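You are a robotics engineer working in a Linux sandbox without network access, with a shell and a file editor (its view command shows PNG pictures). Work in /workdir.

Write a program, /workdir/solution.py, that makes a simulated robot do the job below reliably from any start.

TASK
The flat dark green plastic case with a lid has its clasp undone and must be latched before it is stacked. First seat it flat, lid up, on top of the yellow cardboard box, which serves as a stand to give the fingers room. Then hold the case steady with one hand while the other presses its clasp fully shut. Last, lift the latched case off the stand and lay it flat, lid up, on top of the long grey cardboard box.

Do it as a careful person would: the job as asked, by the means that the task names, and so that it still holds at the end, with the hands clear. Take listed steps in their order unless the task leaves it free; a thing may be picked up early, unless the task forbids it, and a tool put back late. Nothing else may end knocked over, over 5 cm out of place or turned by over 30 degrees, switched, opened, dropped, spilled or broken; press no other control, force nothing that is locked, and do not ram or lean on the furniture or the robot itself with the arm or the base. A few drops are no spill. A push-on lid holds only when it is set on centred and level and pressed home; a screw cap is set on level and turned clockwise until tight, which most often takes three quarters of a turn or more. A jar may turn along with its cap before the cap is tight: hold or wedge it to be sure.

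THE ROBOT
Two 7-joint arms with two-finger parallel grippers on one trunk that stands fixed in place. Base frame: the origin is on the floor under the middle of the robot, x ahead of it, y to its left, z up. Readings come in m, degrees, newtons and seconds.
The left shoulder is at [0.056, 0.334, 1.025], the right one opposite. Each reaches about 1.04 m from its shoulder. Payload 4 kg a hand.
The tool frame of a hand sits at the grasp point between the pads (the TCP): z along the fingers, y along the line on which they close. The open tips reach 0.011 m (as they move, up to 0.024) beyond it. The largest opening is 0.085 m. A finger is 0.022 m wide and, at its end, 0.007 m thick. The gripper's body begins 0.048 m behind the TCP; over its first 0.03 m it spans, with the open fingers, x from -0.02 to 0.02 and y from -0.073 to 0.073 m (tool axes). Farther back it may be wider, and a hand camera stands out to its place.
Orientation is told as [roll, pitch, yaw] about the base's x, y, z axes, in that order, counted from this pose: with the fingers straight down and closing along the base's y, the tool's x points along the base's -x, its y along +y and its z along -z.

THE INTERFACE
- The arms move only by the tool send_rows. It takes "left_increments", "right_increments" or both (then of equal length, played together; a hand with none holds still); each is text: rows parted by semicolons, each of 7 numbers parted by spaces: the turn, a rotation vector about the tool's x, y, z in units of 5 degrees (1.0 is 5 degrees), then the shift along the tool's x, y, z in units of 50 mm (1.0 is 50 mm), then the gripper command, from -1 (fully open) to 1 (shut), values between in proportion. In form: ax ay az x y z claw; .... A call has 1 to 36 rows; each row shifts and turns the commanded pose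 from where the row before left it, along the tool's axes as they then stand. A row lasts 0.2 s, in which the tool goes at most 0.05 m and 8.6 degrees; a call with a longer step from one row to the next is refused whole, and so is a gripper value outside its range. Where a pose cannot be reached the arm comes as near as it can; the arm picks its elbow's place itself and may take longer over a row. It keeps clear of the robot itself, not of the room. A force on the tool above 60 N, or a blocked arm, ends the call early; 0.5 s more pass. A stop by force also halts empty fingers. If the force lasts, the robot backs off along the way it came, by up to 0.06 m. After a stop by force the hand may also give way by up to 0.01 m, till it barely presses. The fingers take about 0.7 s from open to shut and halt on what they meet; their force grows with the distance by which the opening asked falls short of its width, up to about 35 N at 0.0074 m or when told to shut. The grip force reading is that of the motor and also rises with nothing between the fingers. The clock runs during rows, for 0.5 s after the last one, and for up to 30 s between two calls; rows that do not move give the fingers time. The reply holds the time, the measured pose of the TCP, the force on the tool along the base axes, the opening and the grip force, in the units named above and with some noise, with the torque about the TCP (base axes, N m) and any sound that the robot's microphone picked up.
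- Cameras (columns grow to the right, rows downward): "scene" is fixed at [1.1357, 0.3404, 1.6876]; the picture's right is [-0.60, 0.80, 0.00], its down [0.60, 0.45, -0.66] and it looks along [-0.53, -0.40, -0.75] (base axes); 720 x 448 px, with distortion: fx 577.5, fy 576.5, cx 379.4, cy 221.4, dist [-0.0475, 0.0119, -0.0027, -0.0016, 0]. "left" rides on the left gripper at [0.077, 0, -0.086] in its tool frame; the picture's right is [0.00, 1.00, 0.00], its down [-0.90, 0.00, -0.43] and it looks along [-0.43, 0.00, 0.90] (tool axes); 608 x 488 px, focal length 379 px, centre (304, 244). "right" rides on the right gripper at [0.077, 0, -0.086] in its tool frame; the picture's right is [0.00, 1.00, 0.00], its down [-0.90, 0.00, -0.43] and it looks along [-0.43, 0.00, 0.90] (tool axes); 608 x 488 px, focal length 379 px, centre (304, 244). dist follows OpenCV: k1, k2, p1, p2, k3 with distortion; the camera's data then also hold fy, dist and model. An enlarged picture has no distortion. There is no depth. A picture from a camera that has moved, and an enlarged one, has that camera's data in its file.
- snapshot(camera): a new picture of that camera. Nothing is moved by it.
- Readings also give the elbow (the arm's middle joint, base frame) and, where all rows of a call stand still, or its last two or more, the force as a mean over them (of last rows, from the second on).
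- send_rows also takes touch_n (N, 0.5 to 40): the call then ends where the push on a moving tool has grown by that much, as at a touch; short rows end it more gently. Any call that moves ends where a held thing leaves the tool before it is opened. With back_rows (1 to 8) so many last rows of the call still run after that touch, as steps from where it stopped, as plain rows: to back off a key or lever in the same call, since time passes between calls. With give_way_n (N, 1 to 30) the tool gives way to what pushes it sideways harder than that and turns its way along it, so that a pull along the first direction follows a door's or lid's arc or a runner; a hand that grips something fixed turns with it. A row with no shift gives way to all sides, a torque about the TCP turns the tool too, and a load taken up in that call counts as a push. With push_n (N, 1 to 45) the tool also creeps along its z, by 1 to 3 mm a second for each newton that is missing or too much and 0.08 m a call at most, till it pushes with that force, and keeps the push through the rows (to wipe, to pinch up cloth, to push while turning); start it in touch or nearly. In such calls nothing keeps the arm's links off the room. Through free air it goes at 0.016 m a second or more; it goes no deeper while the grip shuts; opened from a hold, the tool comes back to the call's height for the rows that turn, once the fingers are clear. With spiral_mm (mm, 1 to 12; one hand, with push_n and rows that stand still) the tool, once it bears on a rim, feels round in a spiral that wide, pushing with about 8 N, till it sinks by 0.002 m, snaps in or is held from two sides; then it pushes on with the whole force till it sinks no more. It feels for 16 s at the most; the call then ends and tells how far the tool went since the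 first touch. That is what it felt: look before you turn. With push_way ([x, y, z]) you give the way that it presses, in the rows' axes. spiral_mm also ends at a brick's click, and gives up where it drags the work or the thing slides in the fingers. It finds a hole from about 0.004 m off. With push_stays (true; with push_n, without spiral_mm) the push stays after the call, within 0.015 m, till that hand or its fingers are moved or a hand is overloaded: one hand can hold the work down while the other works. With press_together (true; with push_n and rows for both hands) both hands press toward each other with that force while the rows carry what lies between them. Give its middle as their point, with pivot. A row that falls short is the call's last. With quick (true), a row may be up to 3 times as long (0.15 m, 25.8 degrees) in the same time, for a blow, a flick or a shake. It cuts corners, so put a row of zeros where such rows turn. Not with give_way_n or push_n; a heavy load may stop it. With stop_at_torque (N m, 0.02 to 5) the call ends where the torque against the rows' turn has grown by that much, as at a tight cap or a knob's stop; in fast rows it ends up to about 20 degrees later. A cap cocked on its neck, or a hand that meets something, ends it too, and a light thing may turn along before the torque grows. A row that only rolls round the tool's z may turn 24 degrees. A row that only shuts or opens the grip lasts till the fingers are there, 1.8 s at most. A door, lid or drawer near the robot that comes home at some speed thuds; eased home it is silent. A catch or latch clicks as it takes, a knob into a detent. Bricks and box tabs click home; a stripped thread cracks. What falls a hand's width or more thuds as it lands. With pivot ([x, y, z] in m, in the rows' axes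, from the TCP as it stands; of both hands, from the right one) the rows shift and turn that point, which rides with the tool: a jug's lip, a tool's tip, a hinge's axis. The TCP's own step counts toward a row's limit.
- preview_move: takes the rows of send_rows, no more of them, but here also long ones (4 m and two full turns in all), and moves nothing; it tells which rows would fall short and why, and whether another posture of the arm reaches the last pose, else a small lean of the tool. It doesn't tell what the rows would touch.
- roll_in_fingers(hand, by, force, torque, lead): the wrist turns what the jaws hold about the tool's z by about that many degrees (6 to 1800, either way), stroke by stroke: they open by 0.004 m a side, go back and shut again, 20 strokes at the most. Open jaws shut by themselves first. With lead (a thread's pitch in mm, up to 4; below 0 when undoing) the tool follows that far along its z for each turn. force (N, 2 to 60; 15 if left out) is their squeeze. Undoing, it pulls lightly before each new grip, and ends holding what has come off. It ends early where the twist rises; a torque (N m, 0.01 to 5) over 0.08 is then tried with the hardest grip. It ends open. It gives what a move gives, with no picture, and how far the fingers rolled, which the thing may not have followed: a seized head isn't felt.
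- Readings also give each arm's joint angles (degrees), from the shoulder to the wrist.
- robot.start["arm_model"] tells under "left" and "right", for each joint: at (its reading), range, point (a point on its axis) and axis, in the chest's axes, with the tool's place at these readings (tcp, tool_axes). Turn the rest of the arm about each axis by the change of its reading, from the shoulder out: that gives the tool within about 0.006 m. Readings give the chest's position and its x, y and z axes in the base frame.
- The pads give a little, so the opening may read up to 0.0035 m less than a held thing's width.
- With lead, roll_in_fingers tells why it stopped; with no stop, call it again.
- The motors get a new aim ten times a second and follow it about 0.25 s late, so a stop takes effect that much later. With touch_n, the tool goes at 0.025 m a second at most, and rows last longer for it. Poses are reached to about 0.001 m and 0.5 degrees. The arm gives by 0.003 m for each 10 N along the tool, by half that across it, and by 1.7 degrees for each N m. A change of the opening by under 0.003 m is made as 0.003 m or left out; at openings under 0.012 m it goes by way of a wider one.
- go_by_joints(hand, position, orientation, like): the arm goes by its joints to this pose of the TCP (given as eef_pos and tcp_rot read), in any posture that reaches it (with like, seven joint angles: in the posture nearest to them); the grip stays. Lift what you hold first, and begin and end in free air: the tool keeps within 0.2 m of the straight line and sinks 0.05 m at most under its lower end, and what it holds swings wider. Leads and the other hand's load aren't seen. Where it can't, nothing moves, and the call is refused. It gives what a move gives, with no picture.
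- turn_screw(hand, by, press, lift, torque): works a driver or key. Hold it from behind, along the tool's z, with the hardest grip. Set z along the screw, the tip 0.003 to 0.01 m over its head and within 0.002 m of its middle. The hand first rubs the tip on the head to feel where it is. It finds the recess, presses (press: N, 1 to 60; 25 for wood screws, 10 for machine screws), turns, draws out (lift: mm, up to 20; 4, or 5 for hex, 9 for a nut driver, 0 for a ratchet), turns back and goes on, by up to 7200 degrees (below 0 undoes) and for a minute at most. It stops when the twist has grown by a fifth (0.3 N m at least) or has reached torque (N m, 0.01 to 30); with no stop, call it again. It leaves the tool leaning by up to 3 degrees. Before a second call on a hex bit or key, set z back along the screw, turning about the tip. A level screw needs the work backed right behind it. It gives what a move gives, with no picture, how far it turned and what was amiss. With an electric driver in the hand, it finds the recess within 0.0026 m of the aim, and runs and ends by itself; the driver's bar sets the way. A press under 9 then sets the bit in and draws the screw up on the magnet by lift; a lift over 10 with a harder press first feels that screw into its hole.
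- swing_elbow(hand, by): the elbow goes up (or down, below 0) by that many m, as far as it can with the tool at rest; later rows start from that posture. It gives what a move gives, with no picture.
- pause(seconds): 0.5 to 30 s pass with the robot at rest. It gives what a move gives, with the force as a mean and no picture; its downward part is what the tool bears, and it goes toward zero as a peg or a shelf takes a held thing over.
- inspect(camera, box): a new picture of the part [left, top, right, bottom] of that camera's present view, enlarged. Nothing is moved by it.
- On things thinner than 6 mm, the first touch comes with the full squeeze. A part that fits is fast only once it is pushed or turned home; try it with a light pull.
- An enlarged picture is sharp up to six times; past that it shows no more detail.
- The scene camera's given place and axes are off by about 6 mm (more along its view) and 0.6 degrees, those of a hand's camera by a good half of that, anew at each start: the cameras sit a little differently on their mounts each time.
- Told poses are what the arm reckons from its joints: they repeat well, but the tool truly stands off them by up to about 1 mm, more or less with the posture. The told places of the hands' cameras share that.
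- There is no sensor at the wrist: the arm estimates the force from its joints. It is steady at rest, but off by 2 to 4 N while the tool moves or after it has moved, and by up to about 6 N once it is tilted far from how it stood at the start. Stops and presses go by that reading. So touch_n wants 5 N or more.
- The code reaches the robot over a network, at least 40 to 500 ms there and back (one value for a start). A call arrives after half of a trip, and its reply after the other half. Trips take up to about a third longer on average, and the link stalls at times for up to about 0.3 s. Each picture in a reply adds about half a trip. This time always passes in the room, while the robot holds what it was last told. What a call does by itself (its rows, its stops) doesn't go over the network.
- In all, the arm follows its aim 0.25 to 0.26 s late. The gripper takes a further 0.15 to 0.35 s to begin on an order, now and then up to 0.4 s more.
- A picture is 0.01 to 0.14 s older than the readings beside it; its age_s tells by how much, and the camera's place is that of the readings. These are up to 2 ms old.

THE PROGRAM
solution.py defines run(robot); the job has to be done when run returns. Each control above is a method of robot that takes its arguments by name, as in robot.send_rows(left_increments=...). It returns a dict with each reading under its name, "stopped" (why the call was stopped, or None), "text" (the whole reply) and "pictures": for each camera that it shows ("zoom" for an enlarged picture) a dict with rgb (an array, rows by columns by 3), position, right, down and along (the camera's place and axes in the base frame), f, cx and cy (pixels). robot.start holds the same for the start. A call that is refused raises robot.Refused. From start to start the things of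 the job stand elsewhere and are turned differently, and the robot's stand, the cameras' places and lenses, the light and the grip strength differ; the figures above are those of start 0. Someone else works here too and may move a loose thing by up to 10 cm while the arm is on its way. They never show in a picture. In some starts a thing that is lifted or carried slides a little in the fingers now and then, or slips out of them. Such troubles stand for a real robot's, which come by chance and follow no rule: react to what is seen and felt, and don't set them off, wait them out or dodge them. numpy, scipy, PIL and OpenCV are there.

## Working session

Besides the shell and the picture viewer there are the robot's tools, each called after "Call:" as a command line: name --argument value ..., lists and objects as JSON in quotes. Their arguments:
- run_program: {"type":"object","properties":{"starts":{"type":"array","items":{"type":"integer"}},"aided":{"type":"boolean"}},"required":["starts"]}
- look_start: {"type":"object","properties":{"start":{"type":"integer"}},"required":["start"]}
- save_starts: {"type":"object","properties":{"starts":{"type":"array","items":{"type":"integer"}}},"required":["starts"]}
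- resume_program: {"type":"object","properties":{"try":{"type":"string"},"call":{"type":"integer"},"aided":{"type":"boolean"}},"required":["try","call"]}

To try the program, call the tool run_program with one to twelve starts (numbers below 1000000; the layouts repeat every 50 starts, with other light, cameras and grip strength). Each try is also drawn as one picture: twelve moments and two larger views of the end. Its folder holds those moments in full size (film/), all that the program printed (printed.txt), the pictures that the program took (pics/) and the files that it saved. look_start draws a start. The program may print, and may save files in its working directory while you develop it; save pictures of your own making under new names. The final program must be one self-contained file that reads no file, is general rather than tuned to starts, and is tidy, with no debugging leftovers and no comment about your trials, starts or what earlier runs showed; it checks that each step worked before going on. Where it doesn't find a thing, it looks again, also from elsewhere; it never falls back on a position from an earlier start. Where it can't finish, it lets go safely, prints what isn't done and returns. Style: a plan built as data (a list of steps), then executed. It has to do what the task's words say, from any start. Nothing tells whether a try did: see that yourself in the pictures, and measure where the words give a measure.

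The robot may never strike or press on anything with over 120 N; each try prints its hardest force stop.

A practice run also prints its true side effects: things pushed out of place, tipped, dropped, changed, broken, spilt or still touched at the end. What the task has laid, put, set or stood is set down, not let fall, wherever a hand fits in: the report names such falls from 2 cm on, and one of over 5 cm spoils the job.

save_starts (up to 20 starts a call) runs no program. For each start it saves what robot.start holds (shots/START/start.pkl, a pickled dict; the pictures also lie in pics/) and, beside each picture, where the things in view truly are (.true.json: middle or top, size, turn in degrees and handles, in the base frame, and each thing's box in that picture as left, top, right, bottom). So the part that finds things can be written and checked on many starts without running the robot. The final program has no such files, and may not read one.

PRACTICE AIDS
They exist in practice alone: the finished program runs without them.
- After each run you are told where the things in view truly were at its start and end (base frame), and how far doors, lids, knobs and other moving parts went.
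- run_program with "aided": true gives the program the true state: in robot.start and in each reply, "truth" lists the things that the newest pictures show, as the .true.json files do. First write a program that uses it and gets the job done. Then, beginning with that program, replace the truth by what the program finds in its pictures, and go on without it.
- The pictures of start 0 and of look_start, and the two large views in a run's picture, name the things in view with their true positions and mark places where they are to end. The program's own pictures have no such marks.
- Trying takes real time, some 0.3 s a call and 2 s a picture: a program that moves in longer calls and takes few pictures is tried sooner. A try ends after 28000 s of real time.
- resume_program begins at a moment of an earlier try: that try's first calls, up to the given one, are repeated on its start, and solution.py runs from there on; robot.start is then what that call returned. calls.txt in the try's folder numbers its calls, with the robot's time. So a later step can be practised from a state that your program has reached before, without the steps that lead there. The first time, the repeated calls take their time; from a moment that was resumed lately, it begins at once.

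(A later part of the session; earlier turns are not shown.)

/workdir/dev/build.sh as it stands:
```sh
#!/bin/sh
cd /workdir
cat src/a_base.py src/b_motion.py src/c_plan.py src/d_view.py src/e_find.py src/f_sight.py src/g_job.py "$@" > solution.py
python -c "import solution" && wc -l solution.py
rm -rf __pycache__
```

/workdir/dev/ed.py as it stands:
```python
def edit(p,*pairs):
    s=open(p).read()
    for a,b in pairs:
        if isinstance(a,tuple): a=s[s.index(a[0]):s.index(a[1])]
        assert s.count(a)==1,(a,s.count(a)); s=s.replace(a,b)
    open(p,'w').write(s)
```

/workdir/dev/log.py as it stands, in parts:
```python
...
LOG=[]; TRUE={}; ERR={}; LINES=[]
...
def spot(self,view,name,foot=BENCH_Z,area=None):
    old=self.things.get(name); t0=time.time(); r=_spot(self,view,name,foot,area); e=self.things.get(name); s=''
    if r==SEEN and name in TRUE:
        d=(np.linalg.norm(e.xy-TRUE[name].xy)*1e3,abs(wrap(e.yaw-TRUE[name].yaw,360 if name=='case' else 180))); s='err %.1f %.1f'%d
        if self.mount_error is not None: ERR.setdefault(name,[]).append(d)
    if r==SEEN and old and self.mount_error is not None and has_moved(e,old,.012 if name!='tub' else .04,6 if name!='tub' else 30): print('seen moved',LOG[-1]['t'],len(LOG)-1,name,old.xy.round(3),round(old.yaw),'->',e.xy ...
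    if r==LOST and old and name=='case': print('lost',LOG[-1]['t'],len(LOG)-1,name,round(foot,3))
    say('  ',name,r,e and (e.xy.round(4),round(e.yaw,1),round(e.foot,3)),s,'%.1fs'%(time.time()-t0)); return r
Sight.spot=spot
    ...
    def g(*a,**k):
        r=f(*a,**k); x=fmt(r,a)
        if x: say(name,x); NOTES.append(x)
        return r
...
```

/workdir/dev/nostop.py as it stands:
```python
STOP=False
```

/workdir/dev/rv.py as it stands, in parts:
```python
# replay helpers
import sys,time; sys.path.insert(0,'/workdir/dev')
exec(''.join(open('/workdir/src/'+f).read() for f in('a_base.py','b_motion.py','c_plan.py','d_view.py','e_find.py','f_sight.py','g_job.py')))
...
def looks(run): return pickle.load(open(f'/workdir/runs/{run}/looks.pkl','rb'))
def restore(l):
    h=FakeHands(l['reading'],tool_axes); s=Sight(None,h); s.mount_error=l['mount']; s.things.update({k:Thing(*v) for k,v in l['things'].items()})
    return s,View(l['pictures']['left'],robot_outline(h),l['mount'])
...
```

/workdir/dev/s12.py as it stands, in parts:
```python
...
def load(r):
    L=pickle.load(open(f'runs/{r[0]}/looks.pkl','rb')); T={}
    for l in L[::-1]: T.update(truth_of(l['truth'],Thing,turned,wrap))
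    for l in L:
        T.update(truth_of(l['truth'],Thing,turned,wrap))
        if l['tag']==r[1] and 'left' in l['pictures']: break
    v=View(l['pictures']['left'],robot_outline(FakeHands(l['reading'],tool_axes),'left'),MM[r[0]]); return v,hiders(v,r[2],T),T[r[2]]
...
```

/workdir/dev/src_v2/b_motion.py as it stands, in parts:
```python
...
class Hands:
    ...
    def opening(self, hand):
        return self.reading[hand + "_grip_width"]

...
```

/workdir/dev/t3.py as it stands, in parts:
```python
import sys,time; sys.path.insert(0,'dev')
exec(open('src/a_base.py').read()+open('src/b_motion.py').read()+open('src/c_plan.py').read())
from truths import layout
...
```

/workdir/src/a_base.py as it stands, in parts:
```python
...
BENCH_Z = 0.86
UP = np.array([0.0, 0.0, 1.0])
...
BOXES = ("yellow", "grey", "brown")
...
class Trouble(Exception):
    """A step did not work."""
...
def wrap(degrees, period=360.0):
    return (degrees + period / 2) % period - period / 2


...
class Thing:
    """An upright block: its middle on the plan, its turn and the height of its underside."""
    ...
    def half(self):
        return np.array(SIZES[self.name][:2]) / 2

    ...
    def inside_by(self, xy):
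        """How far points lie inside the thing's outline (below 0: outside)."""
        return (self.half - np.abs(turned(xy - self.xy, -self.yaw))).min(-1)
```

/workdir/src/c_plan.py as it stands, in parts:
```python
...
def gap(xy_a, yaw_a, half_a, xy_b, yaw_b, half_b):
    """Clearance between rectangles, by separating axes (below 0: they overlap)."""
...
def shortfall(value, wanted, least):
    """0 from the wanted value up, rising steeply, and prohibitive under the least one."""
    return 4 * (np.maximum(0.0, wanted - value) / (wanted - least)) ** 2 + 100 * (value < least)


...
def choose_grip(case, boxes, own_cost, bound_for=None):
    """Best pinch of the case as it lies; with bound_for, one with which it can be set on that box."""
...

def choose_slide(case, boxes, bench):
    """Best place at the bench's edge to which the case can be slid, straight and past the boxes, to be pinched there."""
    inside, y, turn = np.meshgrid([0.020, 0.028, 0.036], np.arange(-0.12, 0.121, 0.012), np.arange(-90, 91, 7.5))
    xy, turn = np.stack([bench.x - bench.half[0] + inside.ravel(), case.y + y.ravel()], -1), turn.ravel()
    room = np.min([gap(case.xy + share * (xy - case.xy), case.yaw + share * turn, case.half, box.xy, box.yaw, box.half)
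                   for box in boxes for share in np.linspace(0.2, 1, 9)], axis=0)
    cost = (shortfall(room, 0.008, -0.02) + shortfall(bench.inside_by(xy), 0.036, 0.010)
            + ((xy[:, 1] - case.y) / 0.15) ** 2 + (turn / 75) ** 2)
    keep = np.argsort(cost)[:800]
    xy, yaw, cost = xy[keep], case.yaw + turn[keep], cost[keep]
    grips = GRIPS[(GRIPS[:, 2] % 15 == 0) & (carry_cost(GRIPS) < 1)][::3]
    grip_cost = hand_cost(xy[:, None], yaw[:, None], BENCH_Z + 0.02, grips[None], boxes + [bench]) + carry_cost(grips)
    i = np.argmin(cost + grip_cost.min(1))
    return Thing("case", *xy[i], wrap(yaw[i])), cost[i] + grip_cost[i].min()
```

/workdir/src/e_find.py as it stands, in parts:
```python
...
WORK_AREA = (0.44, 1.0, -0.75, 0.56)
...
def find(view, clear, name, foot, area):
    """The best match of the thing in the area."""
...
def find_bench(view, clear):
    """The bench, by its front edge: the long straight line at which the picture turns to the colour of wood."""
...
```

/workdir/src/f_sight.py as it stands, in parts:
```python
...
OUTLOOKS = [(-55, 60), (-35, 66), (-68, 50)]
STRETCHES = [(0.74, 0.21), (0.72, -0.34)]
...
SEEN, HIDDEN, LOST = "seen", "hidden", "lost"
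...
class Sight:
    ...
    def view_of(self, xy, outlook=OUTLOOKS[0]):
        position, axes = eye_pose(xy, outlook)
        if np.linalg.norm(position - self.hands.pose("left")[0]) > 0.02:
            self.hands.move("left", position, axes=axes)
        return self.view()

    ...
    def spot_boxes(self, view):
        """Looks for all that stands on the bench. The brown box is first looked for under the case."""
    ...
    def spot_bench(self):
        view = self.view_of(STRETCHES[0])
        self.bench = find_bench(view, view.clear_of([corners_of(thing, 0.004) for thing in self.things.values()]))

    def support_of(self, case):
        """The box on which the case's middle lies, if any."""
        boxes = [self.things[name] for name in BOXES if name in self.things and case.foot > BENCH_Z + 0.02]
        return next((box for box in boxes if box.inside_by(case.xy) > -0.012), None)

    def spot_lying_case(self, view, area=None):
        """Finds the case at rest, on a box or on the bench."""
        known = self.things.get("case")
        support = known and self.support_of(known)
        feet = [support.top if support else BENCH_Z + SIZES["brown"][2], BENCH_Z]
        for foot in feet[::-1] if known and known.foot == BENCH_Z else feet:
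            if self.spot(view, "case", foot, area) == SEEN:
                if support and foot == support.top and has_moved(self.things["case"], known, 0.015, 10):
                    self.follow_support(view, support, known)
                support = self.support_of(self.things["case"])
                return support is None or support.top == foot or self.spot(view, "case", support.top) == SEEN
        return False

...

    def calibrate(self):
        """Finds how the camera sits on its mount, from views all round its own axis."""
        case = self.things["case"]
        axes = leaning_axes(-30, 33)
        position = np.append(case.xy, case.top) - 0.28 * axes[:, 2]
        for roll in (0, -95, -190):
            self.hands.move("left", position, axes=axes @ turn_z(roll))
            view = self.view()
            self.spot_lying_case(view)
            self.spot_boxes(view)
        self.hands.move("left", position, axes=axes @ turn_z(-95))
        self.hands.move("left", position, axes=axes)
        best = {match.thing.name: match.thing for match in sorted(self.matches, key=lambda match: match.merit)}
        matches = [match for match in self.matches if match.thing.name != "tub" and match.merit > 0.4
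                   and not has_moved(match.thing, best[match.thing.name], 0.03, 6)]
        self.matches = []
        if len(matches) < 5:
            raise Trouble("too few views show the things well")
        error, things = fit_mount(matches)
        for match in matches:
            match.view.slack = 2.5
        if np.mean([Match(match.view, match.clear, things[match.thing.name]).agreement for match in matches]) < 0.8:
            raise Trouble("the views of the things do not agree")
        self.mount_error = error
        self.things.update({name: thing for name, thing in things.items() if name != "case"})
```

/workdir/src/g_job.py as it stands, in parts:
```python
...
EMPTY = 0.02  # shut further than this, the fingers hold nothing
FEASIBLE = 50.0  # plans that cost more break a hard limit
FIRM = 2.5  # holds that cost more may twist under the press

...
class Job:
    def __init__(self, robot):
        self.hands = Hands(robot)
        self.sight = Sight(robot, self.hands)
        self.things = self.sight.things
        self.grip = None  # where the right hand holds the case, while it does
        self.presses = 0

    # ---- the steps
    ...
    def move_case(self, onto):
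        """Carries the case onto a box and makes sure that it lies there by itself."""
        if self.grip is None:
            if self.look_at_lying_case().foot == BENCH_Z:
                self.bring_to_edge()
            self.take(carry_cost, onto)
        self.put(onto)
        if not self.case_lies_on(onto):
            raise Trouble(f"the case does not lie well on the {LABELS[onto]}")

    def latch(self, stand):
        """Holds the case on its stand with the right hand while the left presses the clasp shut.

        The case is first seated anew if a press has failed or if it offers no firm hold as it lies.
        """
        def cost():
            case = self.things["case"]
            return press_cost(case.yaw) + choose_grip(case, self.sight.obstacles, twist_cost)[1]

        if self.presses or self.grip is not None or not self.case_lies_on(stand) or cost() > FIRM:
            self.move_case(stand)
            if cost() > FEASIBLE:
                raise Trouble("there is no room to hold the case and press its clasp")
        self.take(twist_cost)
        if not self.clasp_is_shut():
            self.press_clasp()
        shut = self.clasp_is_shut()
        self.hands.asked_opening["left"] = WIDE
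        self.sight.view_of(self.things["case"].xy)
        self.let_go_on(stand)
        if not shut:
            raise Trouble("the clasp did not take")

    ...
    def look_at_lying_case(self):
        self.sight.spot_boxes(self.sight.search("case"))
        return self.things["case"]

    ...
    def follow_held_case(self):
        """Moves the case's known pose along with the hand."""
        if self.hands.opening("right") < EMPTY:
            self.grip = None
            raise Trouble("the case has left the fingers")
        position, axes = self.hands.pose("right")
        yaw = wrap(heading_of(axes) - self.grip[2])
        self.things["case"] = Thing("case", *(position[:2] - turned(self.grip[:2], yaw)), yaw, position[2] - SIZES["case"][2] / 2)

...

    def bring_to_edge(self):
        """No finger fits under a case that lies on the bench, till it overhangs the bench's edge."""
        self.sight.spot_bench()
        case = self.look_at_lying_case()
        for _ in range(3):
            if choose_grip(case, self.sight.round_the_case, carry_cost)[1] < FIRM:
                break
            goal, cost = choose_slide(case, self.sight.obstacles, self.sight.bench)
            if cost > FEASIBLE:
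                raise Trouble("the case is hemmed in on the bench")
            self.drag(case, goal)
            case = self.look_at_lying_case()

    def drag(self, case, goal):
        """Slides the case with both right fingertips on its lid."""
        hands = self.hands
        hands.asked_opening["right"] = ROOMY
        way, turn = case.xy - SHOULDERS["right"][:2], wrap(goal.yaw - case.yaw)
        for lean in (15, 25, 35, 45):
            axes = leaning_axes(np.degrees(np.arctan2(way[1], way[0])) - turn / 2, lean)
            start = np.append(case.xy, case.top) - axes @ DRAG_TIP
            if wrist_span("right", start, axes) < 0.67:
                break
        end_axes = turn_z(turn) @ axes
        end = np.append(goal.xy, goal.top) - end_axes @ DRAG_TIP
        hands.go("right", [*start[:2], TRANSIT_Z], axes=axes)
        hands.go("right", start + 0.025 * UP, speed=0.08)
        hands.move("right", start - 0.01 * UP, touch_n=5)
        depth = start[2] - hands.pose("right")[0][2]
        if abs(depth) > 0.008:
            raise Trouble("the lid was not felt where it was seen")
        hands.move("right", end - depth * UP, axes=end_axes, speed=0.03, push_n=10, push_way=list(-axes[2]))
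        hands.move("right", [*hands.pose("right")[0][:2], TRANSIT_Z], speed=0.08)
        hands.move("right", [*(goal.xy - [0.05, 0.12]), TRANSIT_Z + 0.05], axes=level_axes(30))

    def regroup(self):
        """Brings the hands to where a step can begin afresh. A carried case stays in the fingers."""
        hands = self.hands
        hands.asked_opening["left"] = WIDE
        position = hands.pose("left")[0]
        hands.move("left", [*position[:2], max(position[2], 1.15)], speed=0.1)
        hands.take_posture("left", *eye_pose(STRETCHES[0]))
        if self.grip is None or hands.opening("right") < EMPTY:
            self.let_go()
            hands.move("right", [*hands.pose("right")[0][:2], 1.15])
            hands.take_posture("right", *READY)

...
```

```bash
cd /workdir && cp -r src dev/src_v3 && python - <<'E'
exec(open('dev/ed.py').read())
edit('src/c_plan.py',(('''


def choose_slide''','''    cost = (shortfall(room, 0.008'''),'''

def choose_slide(case, boxes, bench):
    """Best place at the bench's edge to which the case can be slid, past the boxes or off one, to be pinched there."""
    inside, y, turn = np.meshgrid([0.020, 0.028, 0.036], np.arange(-0.12, 0.121, 0.012), np.arange(-90, 91, 7.5))
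    xy, turn = np.stack([bench.x - bench.half[0] + inside.ravel(), case.y + y.ravel()], -1), turn.ravel()

    def room_at(share, box):
        return gap(case.xy + share * (xy - case.xy), case.yaw + share * turn, case.half, box.xy, box.yaw, box.half)

    room = np.min([room_at(share, box) - (1 - share ** 2) * np.minimum(0.0, room_at(0.0, box))
                   for box in boxes for share in np.linspace(0.2, 1, 9)], axis=0)
'''),("    return Thing(\"case\", *xy[i], wrap(yaw[i])), cost[i] + grip_cost[i].min()\n","    return Thing(\"case\", *xy[i], wrap(yaw[i])), cost[i] + grip_cost[i].min()\n\n\n"))
edit('src/f_sight.py',(("    def support_of(self, case):","    def spot_lying_case"),'''    def boxes_under(self, case):
        """The boxes that the case overlaps on the plan, the one nearest to its middle first."""
        boxes = sorted((self.things[name] for name in BOXES if name in self.things), key=lambda box: -box.inside_by(case.xy))
        return [box for box in boxes if gap(case.xy, case.yaw, case.half, box.xy, box.yaw, box.half) < -0.005]

    def support_of(self, case):
        """The box on which the case's middle lies, or one of two that it bridges."""
        boxes = self.boxes_under(case) if case.foot > BENCH_Z + 0.02 else []
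        return boxes[0] if len(boxes) > 1 or (boxes and boxes[0].inside_by(case.xy) > -0.012) else None

'''),('''    def calibrate(self):''','''    def search_fallen_case(self):
        """Finds the case after a fall. True if it lies flat, on boxes or on the bench; False if it leans.

        A leaning case fits no level outline well. It is placed roughly, as if it lay on the bench.
        """
        xy, rough = self.things["case"].xy, []
        for outlook in 2 * OUTLOOKS:
            view = self.view_of(xy, outlook)
            high, low, between = (find(view, view.clear, "case", BENCH_Z + rise, WORK_AREA) for rise in (0.058, 0, 0.03))
            if not (between.colour or high.colour or low.colour):
                xy = STRETCHES[outlook == OUTLOOKS[0]]
                continue
            self.things["case"] = max((high, low, between), key=lambda match: match.merit).thing
            self.spot_boxes(view)
            for match, borne in ((high, self.support_of(high.thing)), (low, not self.boxes_under(low.thing))):
                if borne and match.certain and match.agreement >= 0.85:
                    self.things["case"] = match.thing
                    return True
            if between.colour and self.boxes_under(between.thing) and not self.support_of(between.thing):
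                rough.append(between)
            xy = self.things["case"].xy
        raise Trouble("todo")

    def calibrate(self):'''))
E
python - <<'E'
import os; os.chdir('/workdir')
exec(open('dev/ed.py').read())
edit('src/f_sight.py',(("    def search_fallen_case(self):","    def calibrate"),'''    def search_fallen_case(self):
        """Finds the case after a fall. True if it lies flat, on boxes or on the bench; False if it leans on a box.

        A leaning case fits no level outline well. It is placed roughly, as if it lay on the bench.
        """
        for xy in [self.things["case"].xy] + STRETCHES:
            rough = []
            for outlook in OUTLOOKS:
                view = self.view_of(rough[0].thing.xy if rough else xy, outlook)
                high, low, tilted = (find(view, view.clear, "case", BENCH_Z + rise, WORK_AREA) for rise in (0.058, 0, 0.03))
                best = max(high, low, tilted, key=lambda match: match.merit)
                if best.colour and best.agreement > 0.5:
                    self.things["case"] = best.thing
                    self.spot_boxes(view)
                for match, borne in ((high, self.support_of(high.thing)), (low, not self.boxes_under(low.thing))):
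                    if borne and match.certain and match.agreement >= 0.85:
                        self.things["case"] = match.thing
                        return True
                if tilted.colour and tilted.agreement > 0.5 and self.boxes_under(tilted.thing):
                    rough.append(tilted)
            if len(rough) > 1:
                self.things["case"] = replace(max(rough, key=lambda match: match.merit).thing, foot=BENCH_Z)
                return False
        raise Trouble("the fallen case was not found lying lid up")

'''))
edit('src/g_job.py',('''        self.presses = 0
''','''        self.fallen = False  # from a fall of the case till it can be pinched again
        self.presses = 0
'''),('''            if self.look_at_lying_case().foot == BENCH_Z:
                self.bring_to_edge()
''','''            if self.fallen or self.look_at_lying_case().foot == BENCH_Z:
                self.recover_case()
'''),("if self.presses or self.grip is not None or not","if self.presses or self.fallen or self.grip is not None or not"),
('''            self.grip = None
            raise Trouble("the case has left the fingers")''','''            raise Trouble("the case has left the fingers")'''),
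(("    def bring_to_edge(self):","    def drag(self"),'''    def recover_case(self):
        """No finger fits under a case that has fallen off the boxes, till it lies flat and overhangs the bench's edge."""
        self.sight.spot_bench()
        for _ in range(4):
            flat, case = self.sight.search_fallen_case(), self.things["case"]
            if case.foot > BENCH_Z or (flat and choose_grip(case, self.sight.round_the_case, carry_cost)[1] < AWKWARD):
                self.fallen = False
                return
            goal, cost = choose_slide(case, self.sight.obstacles, self.sight.bench)
            if cost > FEASIBLE:
                raise Trouble("the case is hemmed in on the bench")
            self.drag(case, goal)
        raise Trouble("the case does not come to the bench's edge")

'''),('''start + 0.025 * UP, speed=0.08)''','''start + 0.075 * UP, speed=0.08)'''),
('''        if abs(depth) > 0.008:''','''        if depth > 0.008:'''),
('''FIRM = 2.5 ''','''AWKWARD = 5.0  # pinches that cost more are worth another slide
FIRM = 2.5 '''),
('''        if self.grip is None or hands.opening("right") < EMPTY:
''','''        if self.grip is not None and hands.opening("right") < EMPTY:
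            self.grip, self.fallen = None, True
        if self.grip is None:
'''))
E
cat > dev/c12.py <<'E'
exec(open('dev/rv.py').read())
for run in sys.argv[1:]:
    L=looks(run); l=L[-3]; s,v=restore(l); T=[t for t in l['truth'] if t['name']=='green parts case'][0]
    s.bench=find_bench(v,v.clear); it=iter([restore(l)[1] for l in L[-3:]]*3); s.view_of=lambda *a:next(it); t=time.time()
    try: flat=s.search_fallen_case()
    except Trouble as e: print(run,e); continue
    c=s.things['case']; print(run,flat,c.xy,round(c.yaw),c.foot,'true',T['centre'],wrap(T['yaw']+90),T['tilt'],'%.1fs'%(time.time()-t))
    if c.foot==BENCH_Z: g,k=choose_slide(c,s.obstacles,s.bench); print('   ',g.xy,round(g.yaw),k)
    else: print('   ',s.support_of(c).name,choose_grip(c,s.round_the_case,carry_cost))
E
python dev/c12.py 033_start160 033_start164 033_start152 033_start168 033_start155 033_start177 032_start157
```

```text
033_start160 False [0.721 0.063] -7 0.86 true [0.721, 0.062, 0.908] -10.0 24 4.6s
    [0.664 0.075] 45 0.8297856923040159
033_start164 False [0.733 0.191] -44 0.86 true [0.729, 0.191, 0.917] -32.0 26 5.4s
    [0.665 0.179] -119 2.31054088243428
033_start152 True [0.705 0.059] -20 0.918 true [0.705, 0.059, 0.933] -21.0 2 1.2s
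    yellow (array([-0.032, -0.039,  7.5  ]), np.float64(0.1888044594890818))
033_start168 True [0.714 0.121] -18 0.918 true [0.714, 0.12, 0.933] -19.0 2 1.2s
    brown (array([-0.036, -0.066, 60.   ]), np.float64(0.1350680342983736))
033_start155 True [0.737 0.125] -34 0.86 true [0.736, 0.124, 0.875] -34.0 0 1.3s
    [0.616 0.089] -57 0.2927468718676819
033_start177 True [0.758 0.034] -27 0.86 true [0.757, 0.035, 0.875] -27.0 0 1.4s
    [ 0.615 -0.014] -64 0.5369732867867312
032_start157 the fallen case was not found lying lid up
```

```bash
cd /workdir && python - <<'E'
exec(open('dev/ed.py').read())
edit('dev/log.py',("    if r==LOST and old and name=='case': print('lost',LOG[-1]['t'],len(LOG)-1,name,round(foot,3))\n",""))
E
dev/build.sh dev/log.py dev/fault_lean.py dev/nostop.py
```

```text
1404 solution.py
```

Call:
run_program --starts '[160,164,152,177]' --aided true

```text
start 160: the program ran to its end; ended at 435 s after 215 calls; force stops 0; side effects: none; picture: runs/034_start160/film.png
truly, at the start (base frame, m): green parts case middle [0.769, 0.215, 0.93], turned -90.0 degrees; chipboard screw box middle [0.695, -0.082, 0.89], turned 40.0 degrees; green case clasp middle [0.705, 0.215, 0.949], turned to 70.0 degrees (shut 0.0, open 80.0); wire wool box middle [0.73, -0.413, 0.891], turned 32.0 degrees; green case lid middle [0.77, 0.215, 0.95], turned to -0.0 degrees (shut 0.0, open 170.0); coach bolt box middle [0.73, 0.235, 0.887], turned -90.0 degrees
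truly, at the end (base frame, m): green parts case middle [0.726, -0.411, 0.937], turned -88.0 degrees; chipboard screw box middle [0.695, -0.083, 0.89], turned 39.0 degrees; green case clasp middle [0.671, -0.413, 0.947], turned to -0.0 degrees (shut 0.0, open 80.0); wire wool box middle [0.73, -0.413, 0.891], turned 32.0 degrees; green case lid middle [0.728, -0.411, 0.957], turned to -0.0 degrees (shut 0.0, open 170.0); cross screwdriver middle [0.925, -0.33, 0.875], turned 98.0 degrees; hammer middle [0.948, -0.04, 0.876], turned -93.0 degrees
truly, parts that move: green case clasp turns from 0 (shut) to 80 (open) degrees: 70 at the start, -0 to 70 on the way, -0 at the end; green case lid turns from 0 (shut) to 170 (open) degrees: -0 at the start, -0 to -0 on the way, -0 at the end; bracket bolt turns from 0 (shut) to 200 (open) degrees: 0 at the start, 0 to 0 on the way, 0 at the end; started nail slides from 0 (shut) to 24 (open) mm: 0 at the start, 0 to 0 on the way, 0 at the end; left workbench drawer slides from 0 (shut) to 544 (open) mm: 0 at the start, 0 to 0 on the way, 0 at the end; started screw turns from 0 (shut) to 1656 (open) degrees: 0 at the start, 0 to 0 on the way, 0 at the end; right workbench drawer slides from 0 (shut) to 544 (open) mm: 0 at the start, 0 to 0 on the way, 0 at the end; parts scale tare button slides from 0 (shut) to 2 (open) mm: -0 at the start, -0 to -0 on the way, -0 at the end
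FAULT drop at [0.73  0.062] -14 0.925 t 73.6
Trying to seat the case on the yellow box: emulated slip.
TILT 92.2 23
TILT 125.3 21
Trying to seat the case on the yellow box: the case does not come to the bench's edge.
Done: the latched case lies on the grey box.
mount n15 [ 0.9 -2.  11.5]; g[-32 -72  15] c0.9; rest0.6; slide [0.725 0.068] -6 -> [0.665 0.068] 39 c1.1; slide [0.688 0.071] 7 -> [0.665 0.071] 44 c0.7; slide [0.688 0.084] 12 -> [0.665 0.072] 42 c0.7; slide [0.686 0.09 ] 11 -> [0.665 0.066] 41 c0.6; g[-44  69  -8] c142.4; slide [0.676 0.076] 8 -> [0.664 0.064] 38 c0.8; g[-44  69 -15] c8.9; slide [0.665 0.068] 17 -> [0.664 0.092] 47 c0.3; g[-40  66 -30] c2.1; g[-40  66 -30] c2.1; rest2.8; g[ 32 -75  60] c2.5; g[-40  66 -30] c0.9; rest2.8; g[ 32 -75  60] c2.5; g[ 32 -75  60] c2.5; press yaw -4 True; tab False; g[-36  69 -38] c0.8; rest0.0
62 views cpu 75 {'case': (2.1, 1.0), 'yellow': (3.0, 1.1), 'grey': (3.9, 0.7), 'brown': (1.7, 0.5), 'tub': (3.1, 0.4)}

start 164: the program ran to its end; ended at 438 s after 192 calls; force stops 0; side effects: none; picture: runs/034_start164/film.png
truly, at the start (base frame, m): green parts case middle [0.769, 0.265, 0.93], turned -90.0 degrees; chipboard screw box middle [0.71, 0.05, 0.89], turned 160.0 degrees; green case clasp middle [0.705, 0.265, 0.949], turned to 70.0 degrees (shut 0.0, open 80.0); wire wool box middle [0.707, -0.199, 0.891], turned 137.0 degrees; coach bolt box middle [0.73, 0.285, 0.887], turned -90.0 degrees; green case lid middle [0.77, 0.265, 0.95], turned to -0.0 degrees (shut 0.0, open 170.0)
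truly, at the end (base frame, m): chipboard screw box middle [0.705, 0.041, 0.89], turned 165.0 degrees; wire wool box middle [0.707, -0.199, 0.891], turned 137.0 degrees; coach bolt box middle [0.738, 0.293, 0.887], turned -89.0 degrees; wire brush middle [0.906, 0.37, 0.88], turned -88.0 degrees
truly, parts that move: green case clasp turns from 0 (shut) to 80 (open) degrees: 70 at the start, 20.4 to 70 on the way, 20.4 at the end; green case lid turns from 0 (shut) to 170 (open) degrees: -0 at the start, -0 to -0 on the way, -0 at the end; bracket bolt turns from 0 (shut) to 200 (open) degrees: 0 at the start, 0 to 0 on the way, 0 at the end; started nail slides from 0 (shut) to 24 (open) mm: 0 at the start, 0 to 0 on the way, 0 at the end; left workbench drawer slides from 0 (shut) to 544 (open) mm: 0 at the start, 0 to 0 on the way, 0 at the end; ultrasonic bath power button slides from 0 (shut) to 2 (open) mm: -0 at the start, -0 to -0 on the way, -0 at the end; ultrasonic bath timer knob turns from 0 (shut) to 270 (open) degrees: 0 at the start, 0 to 0 on the way, 0 at the end; started screw turns from 0 (shut) to 1656 (open) degrees: 0 at the start, 0 to 0 on the way, 0 at the end
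FAULT drop at [0.742 0.186] -17 0.924 t 72.7
Trying to seat the case on the yellow box: emulated slip.
TILT 91.3 25
STOP 120.4 stopped in row 8 (right hand): the held thing left the tool; the commanded pose is now the measured 
TILT 127.6 27
TILT 157.5 31
Trying to seat the case on the yellow box: the fallen case was not found lying lid up.
STOP 230.0 stopped in row 2 (right hand): the held thing left the tool; the commanded pose is now the measured 
TILT 238.0 30
TILT 276.2 29
303.5 right hand out of reach, approached as far as the arm can: row 7 (row 7: joint 7 at its end (1 is at the shoulder); short by 0.0 m
305.2 right hand out of reach, approached as far as the arm can: row 2 (row 2: joint 7 at its end (1 is at the shoulder); short by 0.003
seen moved 313.2 38 brown [0.73  0.286] -92 -> [0.731 0.323] -91
336.4 right hand out of reach, approached as far as the arm can: row 2 (row 2: joint 7 at its end (1 is at the shoulder); short by 0.0 m
STOP 337.0 stopped in row 1 (right hand): the held thing left the tool; the commanded pose is now the measured 
Trying to seat the case on the yellow box: the case does not come to the bench's edge.
STOP 385.0 stopped in row 10 (right hand): the held thing left the tool; the commanded pose is now the measured
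387.0 heard: thud
TRUE MOVE 391.9 brown [0.733 0.291] [0.738 0.293]
Trying to seat the case on the yellow box: the fallen case was not found lying lid up.
Not done: seat the case on the yellow box; latch the clasp; lay the case on the grey box.
mount n15 [ 1.6 -1.   6.7]; g[-32 -72   8] c1.3; rest0.6; slide [0.737 0.188] -41 -> [0.665 0.176] -101 c2.7; slide [0.715 0.185] -21 -> [0.649 0.197] 16 c3.5; slide [0.71  0.189] -38 -> [0.666 0.177] -98 c2.0; slide [0.705 0.185] -35 -> [0.666 0.173] -102 c2.2; slide [0.703 0.188] -35 -> [0.666 0.176] -95 c2.1; slide [0.695 0.187] -35 -> [0.666 0.199] -88 c1.3; slide [0.687 0.199] -44 -> [0.665 0.187] -104 c0.7
53 views cpu 79 {'case': (1.6, 0.9), 'yellow': (1.6, 0.7), 'grey': (2.6, 0.6), 'brown': (34.8, 2.0)}

start 152: the program ran to its end; ended at 242 s after 124 calls; force stops 0; side effects: none; picture: runs/034_start152/film.png
truly, at the start (base frame, m): green parts case middle [0.719, 0.165, 0.93], turned -90.0 degrees; chipboard screw box middle [0.696, -0.075, 0.89], turned -129.0 degrees; green case clasp middle [0.655, 0.165, 0.949], turned to 70.0 degrees (shut 0.0, open 80.0); wire wool box middle [0.709, -0.409, 0.891], turned -115.0 degrees; green case lid middle [0.72, 0.165, 0.95], turned to -0.0 degrees (shut 0.0, open 170.0); coach bolt box middle [0.68, 0.185, 0.887], turned -90.0 degrees
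truly, at the end (base frame, m): green parts case middle [0.706, -0.405, 0.937], turned 115.0 degrees; chipboard screw box middle [0.696, -0.075, 0.89], turned -129.0 degrees; green case clasp middle [0.756, -0.382, 0.947], turned to -0.0 degrees (shut 0.0, open 80.0); wire wool box middle [0.709, -0.409, 0.891], turned -115.0 degrees; green case lid middle [0.704, -0.406, 0.957], turned to -0.0 degrees (shut 0.0, open 170.0); cross screwdriver middle [0.875, -0.38, 0.875], turned 98.0 degrees; hammer middle [0.898, -0.09, 0.876], turned -93.0 degrees
truly, parts that move: green case clasp turns from 0 (shut) to 80 (open) degrees: 70 at the start, -0 to 70 on the way, -0 at the end; green case lid turns from 0 (shut) to 170 (open) degrees: -0 at the start, -0 to -0 on the way, -0 at the end; bracket bolt turns from 0 (shut) to 200 (open) degrees: 0 at the start, 0 to 0 on the way, 0 at the end; left workbench drawer slides from 0 (shut) to 544 (open) mm: 0 at the start, 0 to 0 on the way, 0 at the end; ultrasonic bath power button slides from 0 (shut) to 2 (open) mm: -0 at the start, -0 to -0 on the way, -0 at the end; ultrasonic bath timer knob turns from 0 (shut) to 270 (open) degrees: 0 at the start, 0 to 0 on the way, 0 at the end; started nail slides from 0 (shut) to 24 (open) mm: 0 at the start, 0 to 0 on the way, 0 at the end; started screw turns from 0 (shut) to 1656 (open) degrees: 0 at the start, 0 to 0 on the way, 0 at the end
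FAULT drop at [0.706 0.057] -21 0.926 t 77.3
Trying to seat the case on the yellow box: emulated slip.
Done: the latched case lies on the grey box.
mount n15 [ 0.7 -5.1 -5.9]; g[-32 -72  15] c0.9; rest0.6; g[-36 -63  30] c0.3; rest0.8; g[ 36 -66 120] c0.2; g[ 36 -66 120] c0.2; press yaw -71 True; tab False; g[ 36 -66 120] c0.2; rest0.0
38 views cpu 34 {'case': (4.5, 0.8), 'yellow': (1.4, 0.4), 'grey': (2.3, 0.5), 'brown': (0.6, 0.4), 'tub': (2.7, 1.4)}

start 177: the program ran to its end; ended at 257 s after 132 calls; force stops 0; side effects: none; picture: runs/034_start177/film.png
truly, at the start (base frame, m): green parts case middle [0.719, 0.165, 0.93], turned -90.0 degrees; chipboard screw box middle [0.734, -0.185, 0.89], turned -174.0 degrees; green case clasp middle [0.655, 0.165, 0.949], turned to 70.0 degrees (shut 0.0, open 80.0); wire wool box middle [0.678, -0.493, 0.891], turned -10.0 degrees; green case lid middle [0.72, 0.165, 0.95], turned to -0.0 degrees (shut 0.0, open 170.0); coach bolt box middle [0.68, 0.185, 0.887], turned -90.0 degrees
truly, at the end (base frame, m): green parts case middle [0.678, -0.498, 0.937], turned -90.0 degrees; chipboard screw box middle [0.734, -0.185, 0.89], turned -174.0 degrees; green case clasp middle [0.623, -0.498, 0.947], turned to -0.0 degrees (shut 0.0, open 80.0); wire wool box middle [0.678, -0.493, 0.891], turned -10.0 degrees; green case lid middle [0.679, -0.498, 0.957], turned to -0.0 degrees (shut 0.0, open 170.0); spent battery tub middle [0.76, -0.74, 0.895], turned -90.0 degrees; sanding block middle [0.915, -0.575, 0.875], turned -114.0 degrees; cross screwdriver middle [0.875, -0.38, 0.875], turned 98.0 degrees
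truly, parts that move: green case clasp turns from 0 (shut) to 80 (open) degrees: 70 at the start, -0 to 70 on the way, -0 at the end; green case lid turns from 0 (shut) to 170 (open) degrees: -0 at the start, -0 to -0 on the way, -0 at the end; bracket bolt turns from 0 (shut) to 200 (open) degrees: 0 at the start, 0 to 0 on the way, 0 at the end; started nail slides from 0 (shut) to 24 (open) mm: 0 at the start, 0 to 0 on the way, 0 at the end; left workbench drawer slides from 0 (shut) to 544 (open) mm: 0 at the start, 0 to 0 on the way, 0 at the end; started screw turns from 0 (shut) to 1656 (open) degrees: 0 at the start, 0 to 0 on the way, 0 at the end; ultrasonic bath power button slides from 0 (shut) to 2 (open) mm: -0 at the start, -0 to -0 on the way, -0 at the end; ultrasonic bath timer knob turns from 0 (shut) to 270 (open) degrees: 0 at the start, 0 to 0 on the way, 0 at the end
FAULT drop at [0.719 0.049] -16 0.924 t 77.7
Trying to seat the case on the yellow box: emulated slip.
Done: the latched case lies on the grey box.
mount n15 [ 1.  -6.3  3.3]; g[-32 -69  15] c0.9; rest0.6; g[-40 -69 105] c997.6; slide [0.755 0.042] -29 -> [ 0.615 -0.018] -74 c0.5; g[-32 -66  68] c0.0; g[-32 -66  75] c0.2; rest1.1; g[ 32 -66  75] c0.3; g[ 32 -66  75] c0.3; press yaw -35 True; tab False; g[-36 -63  15] c0.6; rest0.0
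39 views cpu 38 {'case': (1.7, 1.0), 'yellow': (0.9, 0.8), 'grey': (1.9, 0.6), 'brown': (1.1, 0.4), 'tub': (5.2, 0.8)}
```

```bash
cd /workdir && for r in 034_start160 034_start164; do grep -A7 "^choose_slide" runs/$r/log.txt | grep -E "^(R|choose)" | sed -E 's/ L \[.*\] (None|stopped)/ \1/' | cut -c1-200 | head -22; echo; done; python - <<'E'
import pickle
for r in('034_start160','034_start164'):
    L=pickle.load(open(f'runs/{r}/looks.pkl','rb')); last=None
    for i,l in enumerate(L):
        for t in l['truth']:
            if t['name']=='green parts case':
                x=(t['centre'],t['yaw']+90,t['tilt'])
                if x!=last: print(r,i,l['t'],x)
                last=x
E
```

```text
choose_slide slide [0.725 0.068] -6 -> [0.665 0.068] 39 c1.1
R 107.2 [0.7222, 0.0668, 1.0491] [0.0, 35.0, -171.6] 0.0637 [0.0, -1.3, 1.7] [0.19, 0.11, 0.01] [31.7, 46.0, -14.9, 48.0, -147.1, -58.9, 138.9] None
R 108.7 [0.7219, 0.0672, 0.9939] [0.1, 35.1, -171.5] 0.0637 [0.2, 1.3, 1.8] [-0.14, 0.21, -0.28] [31.9, 47.2, -12.9, 55.7, -145.5, -50.7, 134.5] None
R 110.9 [0.7213, 0.0679, 0.9688] [0.2, 35.1, -171.4] 0.0637 [0.4, 1.5, 4.0] [-0.02, 0.19, -0.17] [31.9, 48.2, -12.8, 58.5, -143.6, -47.4, 131.9] stopped in row 2 (right hand): the force on the tool ch
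R 118.4 [0.6667, 0.0647, 0.9631] [0.7, 35.8, -126.3] 0.064 [5.2, 2.2, 8.7] [-0.29, -0.12, -0.08] [0.9, 51.8, -55.5, 73.5, -135.2, -39.7, 176.3] None
R 120.4 [0.6659, 0.0655, 1.0424] [-0.6, 35.1, -127.0] 0.0637 [1.0, 0.2, -0.2] [0.0, 0.05, -0.25] [-0.8, 53.4, -71.2, 63.6, -128.3, -56.8, 175.4] None
R 124.0 [0.6139, -0.0514, 1.1002] [89.9, 0.0, -59.9] 0.0637 [2.5, 1.4, 2.6] [-0.14, 0.2, -0.16] [-14.7, 42.0, -54.0, 129.6, -0.9, -67.9, 123.1] None
R 125.3 [0.6139, -0.0515, 1.1001] [89.9, 0.0, -60.1] 0.0637 [1.7, 0.7, 2.7] [-0.07, 0.16, -0.07] [-14.6, 41.9, -54.0, 129.6, -1.1, -68.0, 123.1] None
choose_slide slide [0.688 0.071] 7 -> [0.665 0.071] 44 c0.7
R 138.1 [0.688, 0.072, 1.0497] [0.0, 25.1, -166.1] 0.0637 [0.3, -0.2, 1.3] [0.09, 0.09, -0.12] [20.3, 58.2, -69.5, 37.9, -108.2, -84.7, 138.5] None
R 139.6 [0.6891, 0.0714, 0.994] [0.1, 25.3, -166.1] 0.0637 [-0.2, -0.3, 1.9] [-0.03, 0.15, -0.2] [16.9, 60.5, -68.7, 47.5, -106.9, -78.5, 132.4] None
R 141.7 [0.6882, 0.0722, 0.9673] [0.2, 25.2, -166.0] 0.0637 [0.1, 0.6, 4.1] [-0.08, 0.21, -0.22] [16.0, 61.8, -67.9, 50.9, -106.1, -75.8, 129.9] stopped in row 2 (right hand): the force on the tool ch
R 148.1 [0.667, 0.0711, 0.9627] [0.6, 25.3, -128.7] 0.064 [0.8, -1.0, 10.3] [-0.33, -0.07, -0.09] [5.1, 64.9, -79.9, 58.1, -111.0, -70.4, 168.4] None
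R 150.2 [0.6666, 0.0719, 1.0429] [-0.3, 25.0, -128.6] 0.0637 [0.3, 1.0, -1.1] [-0.03, 0.1, -0.15] [9.0, 60.6, -82.2, 45.8, -114.9, -80.0, 175.2] None
R 153.7 [0.6141, -0.0488, 1.0991] [90.2, 0.0, -60.2] 0.0637 [2.8, 0.8, 2.2] [-0.03, 0.16, -0.1] [-20.0, 51.4, -67.0, 129.4, -4.2, -70.0, 137.6] None
R 155.0 [0.6142, -0.0488, 1.0991] [90.2, 0.1, -60.2] 0.0637 [0.7, 0.5, 2.2] [-0.02, 0.23, -0.23] [-19.9, 51.4, -67.0, 129.3, -4.3, -70.0, 137.6] None
choose_slide slide [0.688 0.084] 12 -> [0.665 0.072] 42 c0.7
R 167.6 [0.6886, 0.0842, 1.049] [-0.2, 25.0, -161.8] 0.0637 [0.3, -0.2, 1.2] [0.0, 0.11, -0.12] [20.5, 62.6, -84.0, 35.9, -95.7, -88.9, 142.3] None
R 169.1 [0.6888, 0.0838, 0.9939] [-0.1, 25.2, -161.7] 0.0637 [0.0, 0.4, 2.1] [-0.03, 0.25, -0.18] [16.5, 65.7, -83.0, 46.0, -94.9, -83.7, 135.9] None
R 171.5 [0.6889, 0.0844, 0.9628] [0.1, 25.4, -161.7] 0.0637 [0.1, 2.9, 3.3] [-0.25, 0.2, -0.2] [15.0, 68.1, -83.3, 50.3, -92.5, -81.6, 132.7] stopped in row 2 (right hand): the force on the tool chang
R 176.8 [0.6659, 0.0729, 0.9612] [0.5, 25.1, -131.2] 0.064 [3.9, 2.4, 10.8] [-0.33, 0.09, -0.17] [5.4, 70.1, -91.2, 58.5, -98.9, -77.3, 162.9] None
R 178.9 [0.6653, 0.0727, 1.0409] [0.1, 24.7, -131.2] 0.0637 [-0.1, 0.0, 1.0] [0.04, 0.08, -0.22] [9.4, 64.2, -92.6, 46.9, -103.1, -84.8, 169.4] None

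choose_slide slide [0.737 0.188] -41 -> [0.665 0.176] -101 c2.7
R 105.3 [0.7328, 0.1832, 1.0495] [-0.4, 44.9, -112.8] 0.0649 [-0.7, 0.4, -0.6] [-0.19, -0.2, -0.12] [30.2, 56.9, 10.5, 30.6, -42.0, 61.3, 50.4] None
R 106.8 [0.7321, 0.1829, 0.9933] [-0.4, 45.0, -112.8] 0.0649 [-0.1, -0.3, -0.9] [0.09, -0.11, 0.06] [30.0, 57.2, 7.6, 40.2, -43.4, 52.9, 57.2] None
R 107.6 [0.7362, 0.1835, 0.9931] [-0.3, 44.9, -112.7] 0.0649 [-0.5, -0.1, -1.0] [-0.03, -0.19, 0.05] [29.9, 58.0, 7.8, 38.5, -43.2, 53.6, 56.6] None
R 109.7 [0.7362, 0.1823, 0.9702] [-0.4, 45.2, -112.8] 0.0649 [-1.1, -0.2, 0.8] [-0.18, -0.17, 0.02] [30.0, 58.6, 8.3, 41.8, -46.1, 50.9, 60.2] stopped in row 2 (right hand): the force on the tool chan
R 118.3 [0.6766, 0.1746, 0.9443] [0.7, 45.4, -159.2] 0.0584 [-4.2, -3.9, 8.9] [-0.41, -0.44, -0.12] [69.1, 55.2, 49.9, 70.0, -40.7, 27.1, 0.0] None
R 120.4 [0.6659, 0.1741, 0.9394] [0.6, 45.5, -167.2] 0.0632 [-4.0, -2.7, 0.7] [0.07, -0.34, 0.14] [74.7, 59.7, 59.1, 68.3, -38.9, 32.2, -13.9] stopped in row 8 (right hand): the held thing left the to
R 122.7 [0.667, 0.1744, 1.0502] [0.5, 45.4, -167.3] 0.0645 [-0.9, 0.0, -0.7] [-0.14, -0.42, -0.14] [73.2, 53.5, 62.7, 57.9, -33.3, 46.1, -16.8] None
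choose_slide slide [0.715 0.185] -21 -> [0.649 0.197] 16 c3.5
R 141.0 [0.7112, 0.1839, 1.0491] [0.1, 44.7, -160.6] 0.0645 [-1.6, -0.6, 0.3] [-0.2, -0.29, -0.02] [61.2, 52.7, 47.3, 49.1, -27.7, 45.3, -11.5] None
R 142.5 [0.711, 0.1837, 0.9929] [0.1, 44.8, -160.6] 0.0645 [-2.2, 0.5, -0.1] [-0.14, -0.32, -0.15] [62.1, 54.7, 45.2, 56.0, -28.4, 36.9, -10.4] None
R 144.2 [0.7118, 0.1831, 0.9786] [0.0, 44.8, -160.7] 0.0645 [-0.3, -1.9, 1.3] [0.13, -0.27, 0.02] [62.1, 55.3, 44.4, 57.1, -28.4, 34.9, -10.4] stopped in row 1 (right hand): the force on the tool chan
R 150.6 [0.6509, 0.1881, 0.9508] [2.0, 45.7, -122.2] 0.0659 [0.6, -4.9, 10.3] [-0.55, -0.67, -0.27] [32.4, 45.7, -6.6, 73.8, -29.6, 19.4, 46.2] None
R 152.9 [0.6474, 0.1929, 1.0395] [0.5, 45.1, -122.9] 0.0645 [-0.8, -1.1, -1.7] [0.25, -0.35, -0.18] [35.8, 40.8, -0.4, 65.1, -25.9, 33.7, 37.3] None
R 156.3 [0.5995, 0.0767, 1.0998] [90.0, -0.1, -59.9] 0.0645 [-3.1, 1.1, 0.1] [-0.21, -0.09, -0.35] [72.5, 38.1, 42.6, 121.3, -6.9, -58.8, 68.8] None
R 157.5 [0.5993, 0.0768, 1.0995] [90.0, 0.0, -59.9] 0.0645 [-2.9, 1.4, 0.3] [-0.2, -0.09, -0.37] [72.6, 38.1, 42.6, 121.3, -7.0, -58.8, 68.8] None
choose_slide slide [0.71  0.189] -38 -> [0.666 0.177] -98 c2.0
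R 216.2 [0.7089, 0.1829, 1.0487] [-0.2, 44.8, -111.6] 0.0645 [-1.5, -0.3, -1.5] [-0.09, -0.22, -0.01] [31.4, 52.5, 9.4, 40.0, -42.5, 57.4, 54.3] None
R 218.5 [0.7078, 0.1836, 0.9927] [-0.2, 44.8, -111.6] 0.0645 [-0.5, 0.4, -0.6] [-0.14, -0.14, -0.06] [31.7, 53.7, 8.7, 47.6, -46.1, 50.5, 61.0] None
R 220.7 [0.7083, 0.1824, 0.9667] [-0.2, 45.0, -111.6] 0.0645 [-2.3, 0.3, -0.8] [-0.14, -0.29, -0.07] [30.9, 54.7, 6.7, 50.5, -47.0, 47.1, 64.3] stopped in row 2 (right hand): the force on the tool cha
R 229.2 [0.6729, 0.1755, 0.9431] [0.3, 45.6, -158.3] 0.0651 [-1.5, -3.6, 7.8] [-0.06, -0.38, -0.12] [69.1, 54.5, 49.1, 71.6, -43.0, 25.6, 3.5] None
R 230.0 [0.6726, 0.1741, 0.9445] [0.2, 45.6, -158.3] 0.0628 [-2.7, -2.1, 1.6] [-0.07, -0.21, -0.07] [69.0, 54.1, 48.8, 72.0, -42.9, 25.4, 3.8] stopped in row 2 (right hand): the held thing left the to

034_start160 0 4.0 ([0.769, 0.215, 0.93], 0.0, 0)
034_start160 9 63.6 ([0.769, 0.216, 1.0], 0.0, 0)
034_start160 10 67.1 ([0.769, 0.215, 1.0], 0.0, 0)
034_start160 11 92.2 ([0.724, 0.067, 0.907], -9.0, 23)
034_start160 15 125.3 ([0.688, 0.077, 0.904], 6.0, 21)
034_start160 21 183.6 ([0.687, 0.077, 0.904], 5.0, 21)
034_start160 24 223.9 ([0.675, 0.076, 0.875], 9.0, 0)
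034_start160 26 250.1 ([0.664, 0.068, 0.875], 17.0, 0)
034_start160 27 274.3 ([0.666, 0.084, 0.875], 28.0, 0)
034_start160 31 305.0 ([0.667, 0.084, 0.999], 28.0, 0)
034_start160 32 306.9 ([0.666, 0.084, 0.999], 28.0, 0)
034_start160 33 310.4 ([0.692, -0.081, 0.999], -5.0, 0)
034_start160 34 316.0 ([0.691, -0.081, 0.935], -5.0, 0)
034_start160 35 321.0 ([0.691, -0.08, 0.935], -5.0, 0)
034_start160 41 342.5 ([0.692, -0.081, 0.999], -5.0, 0)
034_start160 43 344.8 ([0.692, -0.08, 1.0], -5.0, 0)
034_start160 44 350.4 ([0.692, -0.08, 0.935], -5.0, 0)
034_start160 45 355.5 ([0.691, -0.08, 0.935], -5.0, 0)
034_start160 50 388.4 ([0.691, -0.08, 0.935], -4.0, 0)
034_start160 57 414.2 ([0.691, -0.081, 0.999], -4.0, 0)
034_start160 59 421.3 ([0.727, -0.411, 0.999], 2.0, 0)
034_start160 60 428.2 ([0.726, -0.411, 0.937], 2.0, 0)
034_start164 0 8.0 ([0.769, 0.265, 0.93], 0.0, 0)
034_start164 9 62.6 ([0.769, 0.265, 1.0], 0.0, 0)
034_start164 10 65.0 ([0.769, 0.265, 0.999], 0.0, 0)
034_start164 11 91.3 ([0.732, 0.185, 0.915], -25.0, 25)
034_start164 15 127.6 ([0.723, 0.185, 0.916], -21.0, 27)
034_start164 18 157.5 ([0.702, 0.189, 0.916], -20.0, 31)
034_start164 31 238.0 ([0.699, 0.188, 0.915], -18.0, 30)
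034_start164 34 276.2 ([0.696, 0.188, 0.914], -18.0, 29)
034_start164 37 310.0 ([0.69, 0.189, 0.914], -19.0, 29)
034_start164 40 354.9 ([0.68, 0.198, 0.915], -26.0, 29)
034_start164 44 391.9 ([0.391, 0.111, 0.015], 9.0, 0)
```

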